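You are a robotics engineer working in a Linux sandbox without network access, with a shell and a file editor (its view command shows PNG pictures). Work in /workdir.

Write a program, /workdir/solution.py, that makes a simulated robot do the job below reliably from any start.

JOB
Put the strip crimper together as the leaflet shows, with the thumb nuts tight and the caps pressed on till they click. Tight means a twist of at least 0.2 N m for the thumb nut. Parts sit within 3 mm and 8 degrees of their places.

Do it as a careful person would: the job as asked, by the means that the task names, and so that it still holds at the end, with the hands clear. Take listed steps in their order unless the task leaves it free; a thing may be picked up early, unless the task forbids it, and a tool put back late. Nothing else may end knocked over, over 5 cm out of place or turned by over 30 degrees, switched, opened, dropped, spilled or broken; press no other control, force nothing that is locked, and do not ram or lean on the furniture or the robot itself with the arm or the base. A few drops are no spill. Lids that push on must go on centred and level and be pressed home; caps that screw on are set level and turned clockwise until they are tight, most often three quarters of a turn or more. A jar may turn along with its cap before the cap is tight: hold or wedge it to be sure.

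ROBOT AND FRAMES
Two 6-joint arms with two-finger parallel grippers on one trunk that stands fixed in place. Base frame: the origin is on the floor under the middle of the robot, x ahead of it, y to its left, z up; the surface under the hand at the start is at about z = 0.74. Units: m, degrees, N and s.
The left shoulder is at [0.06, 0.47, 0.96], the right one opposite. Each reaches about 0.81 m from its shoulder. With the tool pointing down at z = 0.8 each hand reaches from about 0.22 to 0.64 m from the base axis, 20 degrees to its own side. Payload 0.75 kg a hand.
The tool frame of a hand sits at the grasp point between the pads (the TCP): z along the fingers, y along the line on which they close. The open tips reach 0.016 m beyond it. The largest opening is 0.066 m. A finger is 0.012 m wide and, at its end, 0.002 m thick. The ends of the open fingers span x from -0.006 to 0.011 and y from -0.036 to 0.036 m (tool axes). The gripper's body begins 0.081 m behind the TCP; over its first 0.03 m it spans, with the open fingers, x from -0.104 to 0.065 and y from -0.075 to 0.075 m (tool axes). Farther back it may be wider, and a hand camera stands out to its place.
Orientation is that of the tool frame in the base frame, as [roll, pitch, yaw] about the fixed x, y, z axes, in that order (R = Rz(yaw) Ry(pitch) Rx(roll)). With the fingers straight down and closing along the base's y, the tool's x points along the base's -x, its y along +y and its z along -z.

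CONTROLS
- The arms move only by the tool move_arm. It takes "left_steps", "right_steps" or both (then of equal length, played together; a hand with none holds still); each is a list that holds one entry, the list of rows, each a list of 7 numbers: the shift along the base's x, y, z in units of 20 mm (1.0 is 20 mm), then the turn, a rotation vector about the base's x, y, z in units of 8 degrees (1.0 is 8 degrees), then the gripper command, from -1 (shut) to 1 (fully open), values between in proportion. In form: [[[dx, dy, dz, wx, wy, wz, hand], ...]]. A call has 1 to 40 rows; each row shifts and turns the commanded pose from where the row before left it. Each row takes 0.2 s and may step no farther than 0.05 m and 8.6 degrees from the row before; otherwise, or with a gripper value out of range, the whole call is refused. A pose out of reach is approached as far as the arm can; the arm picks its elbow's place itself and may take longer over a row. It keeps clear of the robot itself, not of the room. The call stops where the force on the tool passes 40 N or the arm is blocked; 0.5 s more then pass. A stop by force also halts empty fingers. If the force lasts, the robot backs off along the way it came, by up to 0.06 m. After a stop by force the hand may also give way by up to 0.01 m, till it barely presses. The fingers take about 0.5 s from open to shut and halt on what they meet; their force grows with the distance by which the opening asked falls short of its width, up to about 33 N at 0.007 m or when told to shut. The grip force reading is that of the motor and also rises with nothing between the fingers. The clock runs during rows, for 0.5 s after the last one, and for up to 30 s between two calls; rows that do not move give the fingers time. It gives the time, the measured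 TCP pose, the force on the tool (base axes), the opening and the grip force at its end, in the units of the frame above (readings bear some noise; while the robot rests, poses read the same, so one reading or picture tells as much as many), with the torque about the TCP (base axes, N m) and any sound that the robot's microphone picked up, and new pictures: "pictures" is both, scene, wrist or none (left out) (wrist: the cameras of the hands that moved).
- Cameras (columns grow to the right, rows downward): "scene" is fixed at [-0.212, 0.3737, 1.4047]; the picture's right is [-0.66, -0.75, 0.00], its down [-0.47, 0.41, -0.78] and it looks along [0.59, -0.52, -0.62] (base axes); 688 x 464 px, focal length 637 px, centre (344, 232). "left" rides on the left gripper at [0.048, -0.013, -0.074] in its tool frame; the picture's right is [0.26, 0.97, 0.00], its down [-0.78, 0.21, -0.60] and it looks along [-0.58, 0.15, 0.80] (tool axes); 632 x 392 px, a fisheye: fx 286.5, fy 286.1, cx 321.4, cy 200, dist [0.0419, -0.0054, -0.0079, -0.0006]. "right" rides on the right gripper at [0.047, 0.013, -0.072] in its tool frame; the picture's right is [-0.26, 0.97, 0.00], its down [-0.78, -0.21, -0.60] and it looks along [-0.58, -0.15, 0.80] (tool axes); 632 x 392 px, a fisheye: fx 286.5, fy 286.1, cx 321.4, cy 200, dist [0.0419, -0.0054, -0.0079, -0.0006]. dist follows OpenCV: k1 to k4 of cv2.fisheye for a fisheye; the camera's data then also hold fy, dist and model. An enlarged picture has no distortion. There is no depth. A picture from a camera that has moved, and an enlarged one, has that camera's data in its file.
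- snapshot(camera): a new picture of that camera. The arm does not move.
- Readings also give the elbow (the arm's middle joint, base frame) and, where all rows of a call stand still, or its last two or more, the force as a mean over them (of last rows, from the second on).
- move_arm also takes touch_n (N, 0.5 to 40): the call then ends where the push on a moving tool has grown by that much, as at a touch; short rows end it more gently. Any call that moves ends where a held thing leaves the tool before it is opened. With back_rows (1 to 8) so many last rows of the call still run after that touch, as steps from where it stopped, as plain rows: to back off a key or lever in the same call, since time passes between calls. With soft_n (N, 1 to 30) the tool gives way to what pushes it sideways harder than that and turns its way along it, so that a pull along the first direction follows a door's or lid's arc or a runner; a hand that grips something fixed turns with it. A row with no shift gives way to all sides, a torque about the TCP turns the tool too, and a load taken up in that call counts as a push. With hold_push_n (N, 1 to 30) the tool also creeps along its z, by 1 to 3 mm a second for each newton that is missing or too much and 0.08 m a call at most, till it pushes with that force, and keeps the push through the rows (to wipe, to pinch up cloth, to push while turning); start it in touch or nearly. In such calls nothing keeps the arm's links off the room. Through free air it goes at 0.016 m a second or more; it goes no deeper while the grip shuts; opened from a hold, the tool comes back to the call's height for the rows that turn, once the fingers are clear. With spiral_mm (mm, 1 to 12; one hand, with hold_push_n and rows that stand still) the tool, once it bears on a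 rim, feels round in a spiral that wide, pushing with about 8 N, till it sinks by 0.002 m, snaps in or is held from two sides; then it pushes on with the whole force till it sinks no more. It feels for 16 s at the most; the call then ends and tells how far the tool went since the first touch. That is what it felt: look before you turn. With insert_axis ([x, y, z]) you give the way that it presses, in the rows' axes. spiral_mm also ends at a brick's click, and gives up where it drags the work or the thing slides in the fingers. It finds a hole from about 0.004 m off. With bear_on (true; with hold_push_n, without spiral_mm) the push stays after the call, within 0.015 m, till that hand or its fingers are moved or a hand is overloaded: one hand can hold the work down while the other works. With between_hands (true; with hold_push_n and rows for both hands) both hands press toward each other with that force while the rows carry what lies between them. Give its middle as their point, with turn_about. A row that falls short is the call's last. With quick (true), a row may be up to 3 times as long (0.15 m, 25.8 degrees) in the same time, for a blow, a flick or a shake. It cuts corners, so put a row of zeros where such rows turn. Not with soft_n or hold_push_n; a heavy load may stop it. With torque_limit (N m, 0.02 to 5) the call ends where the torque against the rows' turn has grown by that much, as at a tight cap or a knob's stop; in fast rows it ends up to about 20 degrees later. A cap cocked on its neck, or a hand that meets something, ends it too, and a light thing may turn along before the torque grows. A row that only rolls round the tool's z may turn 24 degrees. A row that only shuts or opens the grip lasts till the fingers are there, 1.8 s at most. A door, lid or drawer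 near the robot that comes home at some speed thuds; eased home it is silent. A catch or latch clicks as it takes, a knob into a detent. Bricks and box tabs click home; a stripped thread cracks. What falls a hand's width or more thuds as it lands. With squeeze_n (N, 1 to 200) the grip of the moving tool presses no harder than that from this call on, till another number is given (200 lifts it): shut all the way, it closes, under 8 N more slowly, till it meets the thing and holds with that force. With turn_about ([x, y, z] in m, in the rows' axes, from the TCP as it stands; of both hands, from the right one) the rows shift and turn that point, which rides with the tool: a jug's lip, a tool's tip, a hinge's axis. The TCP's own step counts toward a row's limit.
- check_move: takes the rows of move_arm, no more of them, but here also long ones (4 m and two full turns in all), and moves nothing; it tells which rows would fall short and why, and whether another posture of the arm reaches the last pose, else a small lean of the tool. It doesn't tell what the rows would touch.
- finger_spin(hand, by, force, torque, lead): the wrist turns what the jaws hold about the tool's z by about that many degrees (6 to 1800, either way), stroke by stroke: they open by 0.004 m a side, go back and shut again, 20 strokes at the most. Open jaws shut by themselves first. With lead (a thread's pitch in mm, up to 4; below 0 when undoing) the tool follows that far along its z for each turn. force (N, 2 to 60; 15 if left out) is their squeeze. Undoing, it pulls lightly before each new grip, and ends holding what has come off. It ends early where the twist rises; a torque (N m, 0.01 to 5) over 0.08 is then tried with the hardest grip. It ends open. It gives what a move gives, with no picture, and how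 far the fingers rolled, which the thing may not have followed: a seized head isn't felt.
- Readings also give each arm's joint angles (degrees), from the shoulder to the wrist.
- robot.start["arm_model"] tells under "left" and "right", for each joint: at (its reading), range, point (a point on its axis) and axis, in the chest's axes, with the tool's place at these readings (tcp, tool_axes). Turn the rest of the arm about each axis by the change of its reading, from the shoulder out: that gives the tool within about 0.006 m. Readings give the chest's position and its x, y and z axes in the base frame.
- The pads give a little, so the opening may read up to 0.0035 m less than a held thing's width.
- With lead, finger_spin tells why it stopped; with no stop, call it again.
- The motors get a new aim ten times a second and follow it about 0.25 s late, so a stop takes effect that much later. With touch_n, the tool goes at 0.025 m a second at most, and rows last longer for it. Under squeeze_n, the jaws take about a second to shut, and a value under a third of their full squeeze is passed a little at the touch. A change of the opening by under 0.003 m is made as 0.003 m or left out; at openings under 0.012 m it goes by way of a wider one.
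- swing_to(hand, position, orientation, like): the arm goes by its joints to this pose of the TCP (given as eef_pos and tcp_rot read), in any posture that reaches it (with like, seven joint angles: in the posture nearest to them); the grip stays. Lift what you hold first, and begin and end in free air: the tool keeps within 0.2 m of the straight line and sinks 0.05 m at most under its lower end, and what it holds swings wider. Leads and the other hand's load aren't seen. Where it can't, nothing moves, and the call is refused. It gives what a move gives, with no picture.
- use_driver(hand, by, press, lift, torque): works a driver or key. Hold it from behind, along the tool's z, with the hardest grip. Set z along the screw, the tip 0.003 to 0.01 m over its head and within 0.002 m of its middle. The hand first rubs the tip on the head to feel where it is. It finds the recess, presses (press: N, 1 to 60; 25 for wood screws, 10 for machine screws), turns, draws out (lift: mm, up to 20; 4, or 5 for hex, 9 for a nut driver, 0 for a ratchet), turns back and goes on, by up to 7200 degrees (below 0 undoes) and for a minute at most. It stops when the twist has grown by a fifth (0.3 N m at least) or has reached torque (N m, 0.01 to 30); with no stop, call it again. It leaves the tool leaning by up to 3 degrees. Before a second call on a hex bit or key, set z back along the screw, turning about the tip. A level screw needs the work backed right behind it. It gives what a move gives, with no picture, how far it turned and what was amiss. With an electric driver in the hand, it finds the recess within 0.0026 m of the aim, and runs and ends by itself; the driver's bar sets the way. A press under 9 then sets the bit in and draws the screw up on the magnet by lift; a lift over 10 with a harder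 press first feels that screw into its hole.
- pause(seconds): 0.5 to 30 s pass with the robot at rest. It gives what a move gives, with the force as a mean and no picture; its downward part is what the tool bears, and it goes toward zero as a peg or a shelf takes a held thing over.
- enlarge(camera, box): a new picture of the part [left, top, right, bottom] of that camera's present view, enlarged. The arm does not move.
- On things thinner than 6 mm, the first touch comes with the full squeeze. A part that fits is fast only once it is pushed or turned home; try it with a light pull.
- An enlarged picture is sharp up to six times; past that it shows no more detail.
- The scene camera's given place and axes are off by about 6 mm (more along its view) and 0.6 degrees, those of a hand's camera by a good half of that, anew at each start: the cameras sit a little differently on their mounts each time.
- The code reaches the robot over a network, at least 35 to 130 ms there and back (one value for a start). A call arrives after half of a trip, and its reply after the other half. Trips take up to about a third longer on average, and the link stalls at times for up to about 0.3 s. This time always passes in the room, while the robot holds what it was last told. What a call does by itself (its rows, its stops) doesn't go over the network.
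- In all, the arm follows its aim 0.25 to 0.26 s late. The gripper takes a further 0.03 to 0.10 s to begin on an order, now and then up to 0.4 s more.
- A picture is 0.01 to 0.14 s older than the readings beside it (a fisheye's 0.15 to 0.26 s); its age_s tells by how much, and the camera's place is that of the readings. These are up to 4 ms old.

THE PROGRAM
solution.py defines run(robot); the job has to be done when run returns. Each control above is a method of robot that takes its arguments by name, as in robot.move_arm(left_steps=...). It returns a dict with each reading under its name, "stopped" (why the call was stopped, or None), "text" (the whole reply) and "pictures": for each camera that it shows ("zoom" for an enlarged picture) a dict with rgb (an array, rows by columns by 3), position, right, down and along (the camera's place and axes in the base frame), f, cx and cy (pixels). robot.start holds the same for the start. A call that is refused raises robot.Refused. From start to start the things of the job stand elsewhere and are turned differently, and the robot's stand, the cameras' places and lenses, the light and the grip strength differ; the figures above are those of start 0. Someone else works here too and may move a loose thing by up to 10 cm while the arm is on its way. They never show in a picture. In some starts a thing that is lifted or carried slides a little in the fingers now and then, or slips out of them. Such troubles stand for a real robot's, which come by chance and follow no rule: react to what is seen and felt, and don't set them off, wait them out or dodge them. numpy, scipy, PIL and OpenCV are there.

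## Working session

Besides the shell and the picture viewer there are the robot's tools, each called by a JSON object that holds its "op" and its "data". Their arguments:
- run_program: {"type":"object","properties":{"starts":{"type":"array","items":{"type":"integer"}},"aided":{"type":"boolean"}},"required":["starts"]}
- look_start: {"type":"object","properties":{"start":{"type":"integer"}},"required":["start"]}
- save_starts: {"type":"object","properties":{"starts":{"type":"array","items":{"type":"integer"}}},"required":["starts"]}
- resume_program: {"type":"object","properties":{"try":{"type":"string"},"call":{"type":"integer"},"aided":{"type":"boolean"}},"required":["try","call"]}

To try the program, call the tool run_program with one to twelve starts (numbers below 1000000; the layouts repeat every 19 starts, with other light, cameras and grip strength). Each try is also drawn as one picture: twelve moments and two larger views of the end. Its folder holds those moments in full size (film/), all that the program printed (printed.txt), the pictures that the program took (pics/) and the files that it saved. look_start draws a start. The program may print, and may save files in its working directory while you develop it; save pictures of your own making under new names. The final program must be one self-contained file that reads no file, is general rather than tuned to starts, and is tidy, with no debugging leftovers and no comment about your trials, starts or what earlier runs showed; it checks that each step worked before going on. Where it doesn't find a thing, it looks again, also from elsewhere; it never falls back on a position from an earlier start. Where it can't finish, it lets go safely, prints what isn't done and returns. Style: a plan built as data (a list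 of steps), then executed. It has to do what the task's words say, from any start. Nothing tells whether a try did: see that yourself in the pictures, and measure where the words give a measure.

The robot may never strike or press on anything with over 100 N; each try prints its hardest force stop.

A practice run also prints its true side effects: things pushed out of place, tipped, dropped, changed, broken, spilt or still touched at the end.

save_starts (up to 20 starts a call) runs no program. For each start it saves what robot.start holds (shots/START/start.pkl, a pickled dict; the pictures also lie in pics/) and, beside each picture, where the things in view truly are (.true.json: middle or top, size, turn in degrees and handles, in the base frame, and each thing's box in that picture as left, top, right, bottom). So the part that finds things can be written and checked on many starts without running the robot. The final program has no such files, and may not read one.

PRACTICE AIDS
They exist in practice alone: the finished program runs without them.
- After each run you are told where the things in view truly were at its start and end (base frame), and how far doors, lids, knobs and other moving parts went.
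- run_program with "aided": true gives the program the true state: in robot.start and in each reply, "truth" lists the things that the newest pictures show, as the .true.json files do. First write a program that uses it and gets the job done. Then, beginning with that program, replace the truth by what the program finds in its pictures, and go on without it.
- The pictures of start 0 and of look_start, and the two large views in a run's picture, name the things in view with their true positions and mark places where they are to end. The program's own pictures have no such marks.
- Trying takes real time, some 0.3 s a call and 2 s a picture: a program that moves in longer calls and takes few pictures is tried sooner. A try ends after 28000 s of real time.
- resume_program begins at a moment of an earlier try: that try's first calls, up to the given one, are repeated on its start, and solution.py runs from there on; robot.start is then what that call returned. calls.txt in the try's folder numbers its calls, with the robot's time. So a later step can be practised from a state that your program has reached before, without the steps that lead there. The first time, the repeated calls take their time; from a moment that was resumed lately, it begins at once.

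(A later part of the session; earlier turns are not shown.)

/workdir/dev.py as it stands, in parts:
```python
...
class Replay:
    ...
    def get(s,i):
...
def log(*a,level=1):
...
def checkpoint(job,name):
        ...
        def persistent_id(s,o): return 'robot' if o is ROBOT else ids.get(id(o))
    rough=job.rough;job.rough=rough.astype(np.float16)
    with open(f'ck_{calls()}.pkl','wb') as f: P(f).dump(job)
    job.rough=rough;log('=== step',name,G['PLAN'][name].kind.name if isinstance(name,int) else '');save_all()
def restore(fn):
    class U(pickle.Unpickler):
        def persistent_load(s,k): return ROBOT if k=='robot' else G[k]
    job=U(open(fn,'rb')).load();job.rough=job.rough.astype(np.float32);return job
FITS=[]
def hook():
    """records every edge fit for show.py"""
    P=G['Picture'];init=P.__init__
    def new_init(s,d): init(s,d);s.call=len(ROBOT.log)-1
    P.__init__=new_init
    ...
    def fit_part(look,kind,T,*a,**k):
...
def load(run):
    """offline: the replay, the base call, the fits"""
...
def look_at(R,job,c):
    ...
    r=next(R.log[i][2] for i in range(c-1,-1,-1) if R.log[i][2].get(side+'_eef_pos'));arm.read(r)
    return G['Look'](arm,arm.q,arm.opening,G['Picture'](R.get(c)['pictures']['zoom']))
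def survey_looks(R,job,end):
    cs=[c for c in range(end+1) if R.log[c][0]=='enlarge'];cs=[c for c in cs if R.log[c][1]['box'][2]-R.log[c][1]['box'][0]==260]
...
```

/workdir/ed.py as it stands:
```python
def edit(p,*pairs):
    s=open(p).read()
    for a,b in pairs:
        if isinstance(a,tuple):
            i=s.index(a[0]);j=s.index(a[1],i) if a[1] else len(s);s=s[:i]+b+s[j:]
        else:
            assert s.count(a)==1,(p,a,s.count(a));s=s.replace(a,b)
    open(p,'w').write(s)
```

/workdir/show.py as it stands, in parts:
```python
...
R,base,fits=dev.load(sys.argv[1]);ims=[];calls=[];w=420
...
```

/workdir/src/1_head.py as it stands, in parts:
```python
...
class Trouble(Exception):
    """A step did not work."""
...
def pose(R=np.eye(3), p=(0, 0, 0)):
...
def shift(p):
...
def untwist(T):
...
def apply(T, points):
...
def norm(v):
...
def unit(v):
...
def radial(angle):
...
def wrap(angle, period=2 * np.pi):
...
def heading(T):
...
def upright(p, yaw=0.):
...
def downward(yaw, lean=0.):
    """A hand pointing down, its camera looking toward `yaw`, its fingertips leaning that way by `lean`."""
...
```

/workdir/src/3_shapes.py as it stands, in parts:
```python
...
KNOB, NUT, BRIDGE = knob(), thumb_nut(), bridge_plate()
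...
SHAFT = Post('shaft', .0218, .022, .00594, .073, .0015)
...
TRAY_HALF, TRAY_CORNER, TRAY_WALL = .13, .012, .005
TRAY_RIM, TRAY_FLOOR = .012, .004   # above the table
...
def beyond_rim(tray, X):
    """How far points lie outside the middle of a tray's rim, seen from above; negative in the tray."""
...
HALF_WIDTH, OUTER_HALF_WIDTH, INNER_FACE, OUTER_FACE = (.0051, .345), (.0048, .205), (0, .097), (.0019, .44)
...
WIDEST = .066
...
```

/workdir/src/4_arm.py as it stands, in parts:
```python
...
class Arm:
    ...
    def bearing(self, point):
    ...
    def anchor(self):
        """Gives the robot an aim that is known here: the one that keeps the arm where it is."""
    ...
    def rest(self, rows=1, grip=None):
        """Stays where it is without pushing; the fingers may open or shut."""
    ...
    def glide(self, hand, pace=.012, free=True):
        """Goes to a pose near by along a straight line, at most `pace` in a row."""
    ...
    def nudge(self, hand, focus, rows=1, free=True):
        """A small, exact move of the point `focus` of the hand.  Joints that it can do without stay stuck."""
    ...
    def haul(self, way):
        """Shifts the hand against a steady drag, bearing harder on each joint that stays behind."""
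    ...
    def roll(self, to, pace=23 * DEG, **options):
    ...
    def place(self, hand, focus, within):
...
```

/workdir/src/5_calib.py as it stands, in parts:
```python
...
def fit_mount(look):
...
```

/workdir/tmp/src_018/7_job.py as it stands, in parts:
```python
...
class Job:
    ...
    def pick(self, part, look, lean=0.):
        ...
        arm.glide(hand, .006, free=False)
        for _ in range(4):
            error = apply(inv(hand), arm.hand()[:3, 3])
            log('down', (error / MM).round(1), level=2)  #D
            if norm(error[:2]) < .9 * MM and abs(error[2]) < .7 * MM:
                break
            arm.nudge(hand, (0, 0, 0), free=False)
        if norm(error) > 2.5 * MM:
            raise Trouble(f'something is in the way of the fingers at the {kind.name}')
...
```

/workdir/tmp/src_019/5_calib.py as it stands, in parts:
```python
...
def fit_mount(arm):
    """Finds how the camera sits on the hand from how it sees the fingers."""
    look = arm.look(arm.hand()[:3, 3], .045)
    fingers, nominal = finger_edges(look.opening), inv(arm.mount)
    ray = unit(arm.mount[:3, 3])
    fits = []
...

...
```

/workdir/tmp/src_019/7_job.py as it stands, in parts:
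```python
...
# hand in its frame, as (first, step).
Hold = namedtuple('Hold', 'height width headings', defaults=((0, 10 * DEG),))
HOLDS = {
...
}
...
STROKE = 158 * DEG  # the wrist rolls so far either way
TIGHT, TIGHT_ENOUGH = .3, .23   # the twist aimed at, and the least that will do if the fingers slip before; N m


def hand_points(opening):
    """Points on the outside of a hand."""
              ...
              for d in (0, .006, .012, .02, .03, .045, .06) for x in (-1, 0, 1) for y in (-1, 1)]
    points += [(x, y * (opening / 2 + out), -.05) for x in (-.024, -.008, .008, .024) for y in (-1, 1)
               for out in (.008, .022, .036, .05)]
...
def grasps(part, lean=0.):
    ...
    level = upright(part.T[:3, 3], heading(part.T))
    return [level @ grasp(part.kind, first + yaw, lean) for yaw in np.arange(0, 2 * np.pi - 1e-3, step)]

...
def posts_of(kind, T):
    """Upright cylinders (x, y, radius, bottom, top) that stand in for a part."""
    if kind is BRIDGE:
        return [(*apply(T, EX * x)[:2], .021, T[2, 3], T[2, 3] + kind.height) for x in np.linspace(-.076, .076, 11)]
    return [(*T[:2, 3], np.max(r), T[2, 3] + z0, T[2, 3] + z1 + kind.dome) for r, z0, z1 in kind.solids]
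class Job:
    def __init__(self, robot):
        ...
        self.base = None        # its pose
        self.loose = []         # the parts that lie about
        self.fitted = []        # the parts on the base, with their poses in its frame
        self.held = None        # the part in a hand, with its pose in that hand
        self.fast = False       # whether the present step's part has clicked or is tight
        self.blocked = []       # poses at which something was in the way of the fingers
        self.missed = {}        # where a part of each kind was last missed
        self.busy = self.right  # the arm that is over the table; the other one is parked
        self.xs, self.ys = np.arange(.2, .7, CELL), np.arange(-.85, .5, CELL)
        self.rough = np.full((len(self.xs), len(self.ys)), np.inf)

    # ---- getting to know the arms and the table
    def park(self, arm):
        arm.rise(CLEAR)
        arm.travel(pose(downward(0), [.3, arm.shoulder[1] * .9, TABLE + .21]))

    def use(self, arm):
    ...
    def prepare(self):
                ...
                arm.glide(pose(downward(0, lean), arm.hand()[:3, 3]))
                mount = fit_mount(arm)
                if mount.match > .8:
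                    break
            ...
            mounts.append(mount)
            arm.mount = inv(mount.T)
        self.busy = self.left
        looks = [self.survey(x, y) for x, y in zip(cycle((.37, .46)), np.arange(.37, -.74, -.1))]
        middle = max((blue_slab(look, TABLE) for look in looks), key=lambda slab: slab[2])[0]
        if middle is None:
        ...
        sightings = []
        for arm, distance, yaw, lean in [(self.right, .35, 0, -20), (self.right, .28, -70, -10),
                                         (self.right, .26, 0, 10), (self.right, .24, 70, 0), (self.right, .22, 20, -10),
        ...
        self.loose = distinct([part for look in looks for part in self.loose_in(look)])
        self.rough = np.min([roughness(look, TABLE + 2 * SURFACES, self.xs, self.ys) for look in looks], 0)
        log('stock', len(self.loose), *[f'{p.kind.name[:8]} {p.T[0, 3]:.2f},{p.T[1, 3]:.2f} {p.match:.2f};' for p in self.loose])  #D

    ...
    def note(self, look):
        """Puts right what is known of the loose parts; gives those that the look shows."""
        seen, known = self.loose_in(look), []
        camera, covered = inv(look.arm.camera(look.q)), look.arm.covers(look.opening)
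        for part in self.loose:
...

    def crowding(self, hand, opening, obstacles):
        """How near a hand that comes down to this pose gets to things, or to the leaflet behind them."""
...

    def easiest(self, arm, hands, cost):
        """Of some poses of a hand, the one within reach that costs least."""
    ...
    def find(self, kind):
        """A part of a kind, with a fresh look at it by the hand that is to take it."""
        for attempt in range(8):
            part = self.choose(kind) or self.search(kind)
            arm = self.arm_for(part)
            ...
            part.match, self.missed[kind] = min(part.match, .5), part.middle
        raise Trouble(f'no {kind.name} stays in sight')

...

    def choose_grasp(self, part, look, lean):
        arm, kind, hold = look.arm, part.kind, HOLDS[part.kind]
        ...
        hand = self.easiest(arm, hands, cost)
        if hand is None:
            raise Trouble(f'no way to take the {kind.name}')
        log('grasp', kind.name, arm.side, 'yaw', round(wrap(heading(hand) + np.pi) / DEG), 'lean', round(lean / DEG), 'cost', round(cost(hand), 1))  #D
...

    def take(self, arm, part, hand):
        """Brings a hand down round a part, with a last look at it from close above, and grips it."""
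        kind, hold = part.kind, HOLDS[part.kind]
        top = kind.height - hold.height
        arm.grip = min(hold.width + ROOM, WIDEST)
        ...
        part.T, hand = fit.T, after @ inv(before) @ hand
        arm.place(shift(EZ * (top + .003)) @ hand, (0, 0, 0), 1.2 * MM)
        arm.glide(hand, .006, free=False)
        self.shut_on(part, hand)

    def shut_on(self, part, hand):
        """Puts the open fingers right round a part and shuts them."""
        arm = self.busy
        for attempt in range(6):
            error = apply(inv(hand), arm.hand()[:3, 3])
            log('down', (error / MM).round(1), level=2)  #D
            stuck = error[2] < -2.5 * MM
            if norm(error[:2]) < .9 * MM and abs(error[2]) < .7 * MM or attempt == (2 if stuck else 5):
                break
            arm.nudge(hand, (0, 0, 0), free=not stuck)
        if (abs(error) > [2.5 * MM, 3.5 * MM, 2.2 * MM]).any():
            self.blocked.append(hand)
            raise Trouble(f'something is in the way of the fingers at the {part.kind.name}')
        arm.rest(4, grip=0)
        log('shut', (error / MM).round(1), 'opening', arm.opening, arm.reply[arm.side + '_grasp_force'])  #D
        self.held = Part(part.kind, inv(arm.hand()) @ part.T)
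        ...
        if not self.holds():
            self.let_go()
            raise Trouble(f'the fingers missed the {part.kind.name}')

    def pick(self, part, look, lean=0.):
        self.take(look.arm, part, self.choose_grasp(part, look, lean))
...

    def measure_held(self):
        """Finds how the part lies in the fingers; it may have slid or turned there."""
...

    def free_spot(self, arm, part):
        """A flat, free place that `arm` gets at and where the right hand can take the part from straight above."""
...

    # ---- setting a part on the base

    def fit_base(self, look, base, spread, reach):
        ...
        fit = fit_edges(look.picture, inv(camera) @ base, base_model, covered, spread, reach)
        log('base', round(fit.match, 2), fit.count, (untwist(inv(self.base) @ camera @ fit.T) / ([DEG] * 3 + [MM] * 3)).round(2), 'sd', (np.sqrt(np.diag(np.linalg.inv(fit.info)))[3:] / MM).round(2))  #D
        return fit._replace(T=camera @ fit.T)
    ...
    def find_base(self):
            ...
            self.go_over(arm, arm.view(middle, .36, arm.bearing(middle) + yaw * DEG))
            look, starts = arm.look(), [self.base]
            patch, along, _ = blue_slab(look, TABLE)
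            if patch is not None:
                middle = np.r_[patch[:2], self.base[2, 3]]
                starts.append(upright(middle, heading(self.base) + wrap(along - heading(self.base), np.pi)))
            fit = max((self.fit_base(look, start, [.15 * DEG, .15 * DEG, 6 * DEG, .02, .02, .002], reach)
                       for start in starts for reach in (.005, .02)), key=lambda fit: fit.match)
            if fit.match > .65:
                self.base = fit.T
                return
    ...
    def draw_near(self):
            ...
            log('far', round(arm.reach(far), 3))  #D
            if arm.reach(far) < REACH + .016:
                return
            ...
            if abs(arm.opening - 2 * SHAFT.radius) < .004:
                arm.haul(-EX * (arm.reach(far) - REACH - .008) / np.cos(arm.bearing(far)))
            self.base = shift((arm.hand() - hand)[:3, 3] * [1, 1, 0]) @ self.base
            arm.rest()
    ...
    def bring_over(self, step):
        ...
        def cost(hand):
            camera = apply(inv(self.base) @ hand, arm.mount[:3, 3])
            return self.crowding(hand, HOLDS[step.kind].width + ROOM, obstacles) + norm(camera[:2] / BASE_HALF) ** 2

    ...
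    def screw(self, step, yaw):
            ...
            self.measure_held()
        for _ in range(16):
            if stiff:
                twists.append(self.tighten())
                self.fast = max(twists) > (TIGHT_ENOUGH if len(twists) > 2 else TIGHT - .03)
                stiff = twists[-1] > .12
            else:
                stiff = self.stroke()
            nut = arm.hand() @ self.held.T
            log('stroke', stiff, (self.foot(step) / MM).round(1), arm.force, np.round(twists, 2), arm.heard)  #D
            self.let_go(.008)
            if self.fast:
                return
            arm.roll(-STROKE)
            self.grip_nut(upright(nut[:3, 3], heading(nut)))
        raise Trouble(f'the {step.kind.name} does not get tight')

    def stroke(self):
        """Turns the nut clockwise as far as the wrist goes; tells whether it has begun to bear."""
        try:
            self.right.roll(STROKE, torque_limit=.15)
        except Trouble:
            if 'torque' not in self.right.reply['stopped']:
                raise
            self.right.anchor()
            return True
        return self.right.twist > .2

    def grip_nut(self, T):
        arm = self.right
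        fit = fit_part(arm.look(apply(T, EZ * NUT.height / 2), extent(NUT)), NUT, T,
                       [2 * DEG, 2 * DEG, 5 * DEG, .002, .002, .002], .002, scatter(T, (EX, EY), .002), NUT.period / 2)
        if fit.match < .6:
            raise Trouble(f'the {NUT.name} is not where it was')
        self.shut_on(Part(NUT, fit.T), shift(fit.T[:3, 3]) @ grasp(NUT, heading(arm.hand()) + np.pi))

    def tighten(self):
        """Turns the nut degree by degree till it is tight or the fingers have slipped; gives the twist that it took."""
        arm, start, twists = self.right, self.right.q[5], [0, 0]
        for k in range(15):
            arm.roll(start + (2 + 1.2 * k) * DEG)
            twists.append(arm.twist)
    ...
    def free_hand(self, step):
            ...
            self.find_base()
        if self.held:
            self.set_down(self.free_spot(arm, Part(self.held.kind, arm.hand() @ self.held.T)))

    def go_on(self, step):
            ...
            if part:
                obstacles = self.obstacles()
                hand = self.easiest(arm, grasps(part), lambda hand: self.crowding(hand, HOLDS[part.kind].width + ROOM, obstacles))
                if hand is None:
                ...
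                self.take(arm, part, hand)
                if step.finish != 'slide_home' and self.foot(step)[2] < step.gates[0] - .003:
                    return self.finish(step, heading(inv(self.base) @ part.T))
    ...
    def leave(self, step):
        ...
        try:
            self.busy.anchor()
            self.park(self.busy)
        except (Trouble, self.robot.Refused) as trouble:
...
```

```bash
cd /workdir; python3 - <<'E'
from ed import edit
edit('src/7_job.py',
("TIGHT, TIGHT_ENOUGH = .3, .23   # the twist aimed at, and the least that will do if the fingers slip before; N m\n",
 "TIGHT = .33         # the twist aimed at, in N m\nTIGHT_ENOUGH = .28, .26, .24    # what will do if the fingers slip before that once, twice or more often\n"),
(("def hand_points(opening):","    points += [(x, y * (opening / 2 + out)"),'''def hand_points(width):
    """Points on the outside of a hand that is open round something, and on its fingers as they hold that."""
    opening = min(width + ROOM, WIDEST)
    faces = (HALF_WIDTH, INNER_FACE, width), (HALF_WIDTH, INNER_FACE, opening), (OUTER_HALF_WIDTH, OUTER_FACE, opening)
    points = [(x * (half[0] + half[1] * d), y * (apart / 2 + face[0] + face[1] * d), -d) for half, face, apart in faces
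              for d in (0, .004, .008, .013, .02, .03, .045, .06) for x in (-1, 0, 1) for y in (-1, 1)]
'''),
("np.arange(0, 2 * np.pi - 1e-3, step)]","np.arange(0, 2 * np.pi - 1e-3, step)]"),
("defaults=((0, 10 * DEG),))","defaults=((0, 5 * DEG),))"),
("        self.loose = []         # the parts that lie about\n","        self.trays = []         # their poses\n        self.loose = []         # the parts that lie about\n"),
("        self.blocked = []       # poses at which something was in the way of the fingers\n","        self.blocked = []       # poses of a hand at which something was in its way\n"),
("        self.xs, self.ys = np.arange(.2, .7, CELL), np.arange(-.85, .5, CELL)\n        self.rough = np.full((len(self.xs), len(self.ys)), np.inf)\n",""),
("                mount = fit_mount(arm)\n","                look = arm.look(arm.hand()[:3, 3], .045)\n                mount = fit_mount(look)\n"),
("            arm.mount = inv(mount.T)\n","            arm.mount = inv(mount.T)\n            arm.gains = white_balance(look)\n"),
(("        middle = max((blue_slab","        for arm, distance, yaw, lean"),'''        share, slab = max((blue_slab(look, TABLE) for look in looks), key=lambda slab: slab[0])
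        if share < .3:
            raise Trouble('the base is not to be seen')
        middle, sightings = slab[:3, 3], []
'''),
("        self.rough = np.min([roughness(look, TABLE + 2 * SURFACES, self.xs, self.ys) for look in looks], 0)\n","        self.trays = find_trays(looks, TABLE)\n        log('trays', *[(T[:2, 3].round(3), round(heading(T) / DEG, 1)) for T in self.trays], 'gains', *[a.gains.round(2) for a in self.arms])  #D\n"),
("        seen, known = self.loose_in(look), []\n","        self.trays = [refit_tray(look, tray) for tray in self.trays]\n        seen, known = self.loose_in(look), []\n"),
(("    def crowding(","    def easiest("),'''    def crowding(self, hand, width, obstacles):
        """How near a hand that comes down to this pose gets to things, to the leaflet behind them or to the robot."""
        X = apply(hand, hand_points(width))
        near = obstacles[norm(obstacles[:, :2] - hand[:2, 3]) < .2]
        gaps = np.maximum(norm(X[:, None, :2] - near[:, :2]) - near[:, 2], X[:, 2:] - near[:, 4] + MM).min(0)
        rims = [np.maximum(abs(beyond_rim(tray, X)) - TRAY_WALL / 2, 2 * (X[:, 2] - tray[2, 3])).min()
                for tray in self.trays]
        behind = (X[:, 0] - .4 * (X[:, 2] - TABLE)).max() - obstacles[:, 0].max() - .03
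        before = .23 + .03 * abs(hand[0, 1]) - apply(hand, -EZ * .1)[0]
        tried = sum(norm((hand - other)[:3, 3]) < .015 and abs(hand[:3, 1] @ other[:3, 1]) > .96
                    for other in self.blocked)
        return (3 * (np.clip(1 - gaps / .008, 0, 3) ** 2).sum() + 12 * (np.clip(1 - np.array(rims) / .006, 0, 2) ** 2).sum()
                + max(behind, 0) / .01 + max(before, 0) / .001 + 4 * tried)

'''),
(("        for attempt in range(8):\n            part = self.choose(kind) or","        raise Trouble(f'no {kind.name} stays in sight')"),
'''        for _ in range(6):
            part = self.choose(kind) or self.search(kind)
            arm = self.arm_for(part)
            arm.grip = WIDEST
            for distance, lean in (.28 if kind is BRIDGE else .2, -12 * DEG), (.3, 5 * DEG):
                self.go_over(arm, arm.view(part.middle, distance, lean=lean))
                look = arm.look()
                for seen in self.note(look):
                    if seen.kind is kind and norm(seen.middle - part.middle) < .025:
                        return seen
                log('gone', kind.name, part.middle.round(3))  #D
            part.match, self.missed[kind] = min(part.match, .5), part.middle
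'''),
(("    def choose_grasp(","        if kind is BRIDGE:\n            seat ="),'''    def choose_grasp(self, part, lean=0.):
        """The best way to hold a part; next to a rim that may be a little higher or to one side."""
        arm, kind, obstacles = self.busy, part.kind, self.obstacles(but=part)
        usual = grasps(part, lean)

        def cost(hand):
            odd = norm(apply(inv(hand), part.middle) - apply(inv(usual[0]), part.middle))
            return self.crowding(hand, HOLDS[kind].width, obstacles) + odd / .0015

        hands = usual
        if kind is not BRIDGE and any(abs(beyond_rim(tray, part.middle)) < kind.radius + .012 for tray in self.trays):
            sides = (0,) if kind is NUT else (-.0025, 0, .0025)
            hands = [shift(EZ * up) @ hand @ shift(EX * x) for hand in usual for up in (0, .0035) for x in sides]
'''),
(("            error = apply(inv(hand), arm.hand()[:3, 3])\n","        arm.rest(4, grip=0)\n        log('shut'"),
'''            error = apply(inv(hand), arm.hand()[:3, 3])
            log('down', (error / MM).round(1), level=2)  #D
            if (abs(error) < np.array([1.1, 1.3, .8]) * MM * (1 + .2 * attempt)).all():
                break
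            stuck = (stuck + 1) * (error[2] < -2.5 * MM)
            if stuck == 3 or attempt == 8:
                self.blocked.append(hand)
                raise Trouble(f'something is in the way of the fingers at the {part.kind.name}')
            arm.nudge(hand, (0, 0, 0), free=not stuck)
'''),
("        arm = self.busy\n        for attempt in range(6):\n","        arm, stuck = self.busy, 0\n        for attempt in range(9):\n"),
("            self.let_go()\n            raise Trouble(f'the fingers missed","            self.blocked.append(hand)\n            self.let_go()\n            raise Trouble(f'the fingers missed"),
("    def take(self, arm, part, hand):","    def take(self, part, hand):"),
("        kind, hold = part.kind, HOLDS[part.kind]\n        top =","        arm, kind, hold = self.busy, part.kind, HOLDS[part.kind]\n        top ="),
(("        arm.place(shift(EZ * (top + .003)) @ hand","    def shut_on("),"        self.shut_on(part, hand)\n\n"),
("        arm, stuck = self.busy, 0\n","""        arm, stuck = self.busy, 0
        if arm.hand()[2, 3] > hand[2, 3] + .005:
            arm.place(shift(EZ * (part.kind.height - HOLDS[part.kind].height + .003)) @ hand, (0, 0, 0), 1.2 * MM)
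            arm.glide(hand, .006, free=False)
"""),
(("    def pick(","    def measure_held("),'''    def pick(self, part, lean=0.):
        self.take(part, self.choose_grasp(part, lean))
        self.loose.remove(part)
        self.busy.glide(shift(EZ * .02) @ self.busy.hand(), .008)

    def holds(self):
        return self.held is not None and abs(self.busy.opening + 1.2 * MM - HOLDS[self.held.kind].width) < 1.3 * MM

'''),
(("    def free_spot(","    # ---- setting a part on the base"),'''    def free_spot(self, part):
        """A free place among the trays that the busy hand gets at, if may be within the right hand's easy reach."""
        middles = np.array([T[:2, 3] for T in [self.base] + self.trays])
        low, high = np.maximum(middles.min(0) - [.17, .13], [.275, -1]), middles.max(0) + .1
        grid = plane(np.arange(low[0], high[0], .005), np.arange(low[1], high[1], .005), TABLE).reshape(-1, 3)
        room = [norm(grid[:, :2] - [x, y]) - r - .5 * (top - TABLE) for x, y, r, _, top in self.obstacles(but=part)]
        room += [norm((grid - hand[:3, 3])[:, :2]) - .01 for hand in self.blocked]
        for tray in self.trays:
            room.append(abs(beyond_rim(tray, grid)) + .008)
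            grid[beyond_rim(tray, grid) < 0, 2] += TRAY_FLOOR
        room, reach = np.min(room, 0) - part.kind.radius, self.busy.reach(grid)
        cost = np.clip((.03 - room) / .008, 0, None) ** 2 + 2 * norm(grid - part.middle) + 1e3 * (reach > .66)
        cost += np.clip((reach - max(REACH - .015, self.busy.reach(part.middle))) / .04, 0, None) ** 2
        cost += (self.right.reach(grid) > REACH - .015) * (150 * self.right.reach(grid) - 75)
        log('spot', grid[cost.argmin()].round(3), round(cost.min(), 1))  #D
        return grid[cost.argmin()]

    def set_down(self, point):
        arm, kind, obstacles = self.busy, self.held.kind, self.obstacles()
        hands = [upright(point, yaw) @ inv(self.held.T) for yaw in np.arange(0, 360, 10) * DEG]
        hand = self.easiest(arm, hands, lambda hand: self.crowding(hand, HOLDS[kind].width, obstacles))
        if hand is not None:
            self.go_over(arm, hand)
            self.measure_held()
            hand = upright(point, heading(arm.hand() @ self.held.T)) @ inv(self.held.T)
            arm.glide(shift(EZ * .012) @ hand, .02)
            arm.glide(shift(-EZ * 2 * MM) @ hand, .003, free=False)
        T = arm.hand() @ self.held.T
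        log('set down', ((T[:3, 3] - point) / MM).round(1), arm.force)  #D
        if hand is None or T[2, 3] > point[2] + .005:
            self.blocked.append(shift(point))
            raise Trouble(f'the {kind.name} could not be set down')
        self.loose.append(Part(kind, upright(T[:3, 3], heading(T))))
        self.let_go()

    def fetch(self, kind):
        """Gets a part of a kind into the right hand."""
        for _ in range(5):
            part, arm = self.find(kind), self.busy
            if arm is self.right and arm.reach(part.middle) < REACH:
                return self.pick(part)
            point = self.free_spot(part)
            self.pick(part, lean_for(max(arm.reach(part.middle), arm.reach(point))))
            self.set_down(point)
        raise Trouble(f'the {kind.name} stays out of reach')

'''),
(("            look, starts = arm.look(), [self.base]","            if fit.match > .65:"),'''            look, starts = arm.look(), [self.base]
            share, slab = blue_slab(look, TABLE)
            if share > .15:
                middle = np.r_[slab[:2, 3], self.base[2, 3]]
                slab = upright(middle, heading(self.base) + wrap(heading(slab) - heading(self.base), np.pi))
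                starts += [slab] + scatter(slab, slab[:3, :2].T, .012)
            spread = [.15 * DEG, .15 * DEG, 6 * DEG, .02, .02, .002]
            fit = max((self.fit_base(look, start, spread, .008) for start in starts), key=lambda fit: fit.match)
'''),
("        log('base', round(fit.match, 2), fit.count, (untwist(inv(self.base) @ camera @ fit.T) / ([DEG] * 3 + [MM] * 3)).round(2), 'sd', (np.sqrt(np.diag(np.linalg.inv(fit.info)))[3:] / MM).round(2))  #D",
 "        log('base', round(fit.match, 2), fit.count, (untwist(inv(self.base) @ camera @ fit.T) / ([DEG] * 3 + [MM] * 3)).round(2), level=1 + (reach > .005 and fit.match < .65))  #D"),
(("            if arm.reach(far) < REACH + .016:","            if hand is None:\n                break"),'''            if arm.reach(far) < REACH + .009:
                return
            way = -radial(arm.bearing(far)) * (arm.reach(far) - REACH - .002)
            shaft, obstacles = apply(self.base, [SHAFT.x, SHAFT.y, height]), self.obstacles()
            hands = [pose(downward(yaw, lean_for(arm.reach(shaft))), shaft) for yaw in np.arange(0, 360, 10) * DEG]
            hand = self.easiest(arm, hands, lambda hand: self.crowding(hand, 2 * SHAFT.radius, obstacles)
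                                + 5 * abs(hand[:3, 0] @ unit(way)))
'''),
("                arm.haul(-EX * (arm.reach(far) - REACH - .008) / np.cos(arm.bearing(far)))\n","                arm.haul(way)\n"),
("self.crowding(hand, HOLDS[step.kind].width + ROOM, obstacles) + norm","self.crowding(hand, HOLDS[step.kind].width, obstacles) + norm"),
(("        for _ in range(16):\n            if stiff:","    def tighten("),'''        for _ in range(16):
            nut = arm.hand() @ self.held.T
            if stiff:
                twists.append(self.tighten())
                self.fast = max(twists) > TIGHT_ENOUGH[min(len(twists), 3) - 1]
                stiff = twists[-1] > .12
            else:
                stiff = self.stroke(slowly=self.foot(step)[2] < step.seat + .003)
            log('stroke', stiff, (self.foot(step) / MM).round(1), arm.force, np.round(twists, 2), arm.heard)  #D
            strayed = stiff or norm((arm.hand() @ self.held.T - nut)[:2, 3]) > 2.5 * MM
            self.let_go(ROOM if strayed or self.fast else .008)
            if self.fast:
                return
            if strayed:     # fingers that slip on the nut creep off its middle, and would catch on it going back
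                arm.glide(shift(EZ * .012) @ self.round_nut(nut))
            arm.roll(-STROKE)
            self.grip_nut(upright(nut[:3, 3], heading(nut)))
        raise Trouble(f'the {step.kind.name} does not get tight')

    def stroke(self, slowly):
        """Turns the nut clockwise as far as the wrist goes; tells whether it has begun to bear."""
        try:
            self.right.roll(STROKE, (7 if slowly else 23) * DEG, torque_limit=.15)
        except Trouble:
            if 'torque' not in (self.right.reply['stopped'] or ''):
                raise
            self.right.anchor()
            return True
        return self.right.twist > .2

    def round_nut(self, T):
        """The pose at which the right hand, turned as it is, has a nut on the axis of its wrist."""
        return shift(T[:3, 3]) @ grasp(NUT, heading(self.right.hand()) + np.pi)

    def grip_nut(self, T):
        fit = fit_part(self.right.look(apply(T, EZ * NUT.height / 2), extent(NUT)), NUT, T,
                       [2 * DEG, 2 * DEG, 5 * DEG, .002, .002, .002], .002, scatter(T, (EX, EY), .002), NUT.period / 2)
        if fit.match < .6:
            raise Trouble(f'the {NUT.name} is not where it was')
        self.shut_on(Part(NUT, fit.T), self.round_nut(fit.T))

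'''),
("        arm.rise(CLEAR)\n        arm.grip = 0 if","        arm.rise(CLEAR)\n        arm.anchor()\n        arm.grip = 0 if"),
("self.free_spot(arm, Part(","self.free_spot(Part("),
(("                obstacles = self.obstacles()\n                hand = self.easiest(arm, grasps(part)","                if step.finish != 'slide_home'"),"                self.take(part, self.choose_grasp(part))\n"),
(("        try:\n            if self.held:\n                self.free_hand(step)","        try:\n            self.busy.anchor()"),'''        for _ in range(4):
            try:
                if self.held:
                    self.free_hand(step)
            except (Trouble, self.robot.Refused) as trouble:
                print(f'While setting a part down: {trouble}.')
'''),
)
edit('dev.py',("    rough=job.rough;job.rough=rough.astype(np.float16)\n",""),("    job.rough=rough;log(","    log("),("job=U(open(fn,'rb')).load();job.rough=job.rough.astype(np.float32);return job","job=U(open(fn,'rb')).load()\n    for a in job.arms: a.__dict__.setdefault('gains',np.ones(3))\n    return job"),
("def new_init(s,d): init(s,d);","def new_init(s,d,*a): init(s,d,*a);"),("G['Picture'](R.get(c)['pictures']['zoom']))\ndef survey","G['Picture'](R.get(c)['pictures']['zoom'],arm.gains))\ndef survey"))
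E
grep -n "rough\|CELL" src/*.py build.py | head; python3 build.py; python3 lint.py; sed -n '/def choose_grasp/,/def pick/p' src/7_job.py
```

```text
src/4_arm.py:124:        """Goes through joint readings, aiming beyond each by what the joint will lag; learns that in `free` air."""
src/4_arm.py:147:        """Goes to a pose in a straight line, turning as the joints' ranges allow; for long ways through free air."""
src/4_arm.py:244:        raise Trouble(f'the {self.side} camera cannot be brought to see {point.round(2)}')
src/5_calib.py:67:        T = rough = inv(look.arm.camera(look.q)) @ slab @ turn(EZ * flip)
src/5_calib.py:70:        fits.append(fit_edges(look.picture, T, base_model, covered, spread, .004, rough))
src/6_detect.py:21:CELL = MM
src/6_detect.py:42:    return (np.arange(low, high, CELL) for low, high in zip(hits.min(0), hits.max(0)))
    def choose_grasp(self, part, lean=0.):
        """The best way to hold a part; next to a rim that may be a little higher or to one side."""
        arm, kind, obstacles = self.busy, part.kind, self.obstacles(but=part)
        usual = grasps(part, lean)

        def cost(hand):
            odd = norm(apply(inv(hand), part.middle) - apply(inv(usual[0]), part.middle))
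            return self.crowding(hand, HOLDS[kind].width, obstacles) + odd / .0015

        hands = usual
        if kind is not BRIDGE and any(abs(beyond_rim(tray, part.middle)) < kind.radius + .012 for tray in self.trays):
            sides = (0,) if kind is NUT else (-.0025, 0, .0025)
            hands = [shift(EZ * up) @ hand @ shift(EX * x) for hand in usual for up in (0, .0035) for x in sides]
        if kind is BRIDGE:
            seat = self.base @ shift([0, SHAFT.y, .06]) @ inv(part.T)
            hands = [hand for hand in hands if arm.solve(seat @ hand) is not None] or hands
        hand = self.easiest(arm, hands, cost)
        if hand is None:
            raise Trouble(f'no way to take the {kind.name}')
        log('grasp', kind.name, arm.side, 'yaw', round(wrap(heading(hand) + np.pi) / DEG), 'lean', round(lean / DEG), 'cost', round(cost(hand), 1))  #D
        return hand

    def take(self, part, hand):
        """Brings a hand down round a part, with a last look at it from close above, and grips it."""
        arm, kind, hold = self.busy, part.kind, HOLDS[part.kind]
        top = kind.height - hold.height
        arm.grip = min(hold.width + ROOM, WIDEST)
        self.go_over(arm, shift(EZ * (top + .016)) @ hand)
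        arm.glide(shift(EZ * (top + .016)) @ hand, .02)
        fit = fit_part(arm.look(part.middle, extent(kind)), kind, part.T,
                       [.4 * DEG, .4 * DEG, 3 * DEG, .002, .002, .002], .003, scatter(part.T, (EX, EY), .003))
        log('close', round(fit.match, 2), ((fit.T - part.T)[:3, 3] / MM).round(1))  #D
        if fit.match < .55:
            raise Trouble(f'the {kind.name} is not where it was')
        before, after = (upright(T[:3, 3], heading(T) * bool(kind.period)) for T in (part.T, fit.T))
        part.T, hand = fit.T, after @ inv(before) @ hand
        self.shut_on(part, hand)

    def shut_on(self, part, hand):
        """Puts the open fingers right round a part and shuts them."""
        arm, stuck = self.busy, 0
        if arm.hand()[2, 3] > hand[2, 3] + .005:
            arm.place(shift(EZ * (part.kind.height - HOLDS[part.kind].height + .003)) @ hand, (0, 0, 0), 1.2 * MM)
            arm.glide(hand, .006, free=False)
        for attempt in range(9):
            error = apply(inv(hand), arm.hand()[:3, 3])
            log('down', (error / MM).round(1), level=2)  #D
            if (abs(error) < np.array([1.1, 1.3, .8]) * MM * (1 + .2 * attempt)).all():
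                break
            stuck = (stuck + 1) * (error[2] < -2.5 * MM)
            if stuck == 3 or attempt == 8:
                self.blocked.append(hand)
                raise Trouble(f'something is in the way of the fingers at the {part.kind.name}')
            arm.nudge(hand, (0, 0, 0), free=not stuck)
        arm.rest(4, grip=0)
        log('shut', (error / MM).round(1), 'opening', arm.opening, arm.reply[arm.side + '_grasp_force'])  #D
        self.held = Part(part.kind, inv(arm.hand()) @ part.T)
        self.held.T[1, 3] = 0
        if not self.holds():
            self.blocked.append(hand)
            self.let_go()
            raise Trouble(f'the fingers missed the {part.kind.name}')

    def pick(self, part, lean=0.):
```

```bash
cd /workdir && ls && wc -l src/*.py
```

```text
__pycache__
arm1.py
build.py
dev.py
devlib.py
ed.py
exp_a.py
exp_b.py
exp_collect.py
exp_keep.py
exp_resume.py
exp_screw.py
kin.py
lg.sh
lint.py
mont.py
pics
pics.py
plot.py
runs
shots
show.py
solution.py
src
start0
t.py
t1.py
t10.py
t11.py
t12.py
t13.py
t14.py
t15.py
t16.py
t17.py
t18.py
t19.py
t2.py
t20.py
t3.py
t4.py
t5.py
t6.py
t7.py
t8.py
t9.py
tmp
vis.py
   95 src/1_head.py
  163 src/2_vision.py
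  185 src/3_shapes.py
  250 src/4_arm.py
   98 src/5_calib.py
  149 src/6_detect.py
  757 src/7_job.py
 1697 total
```

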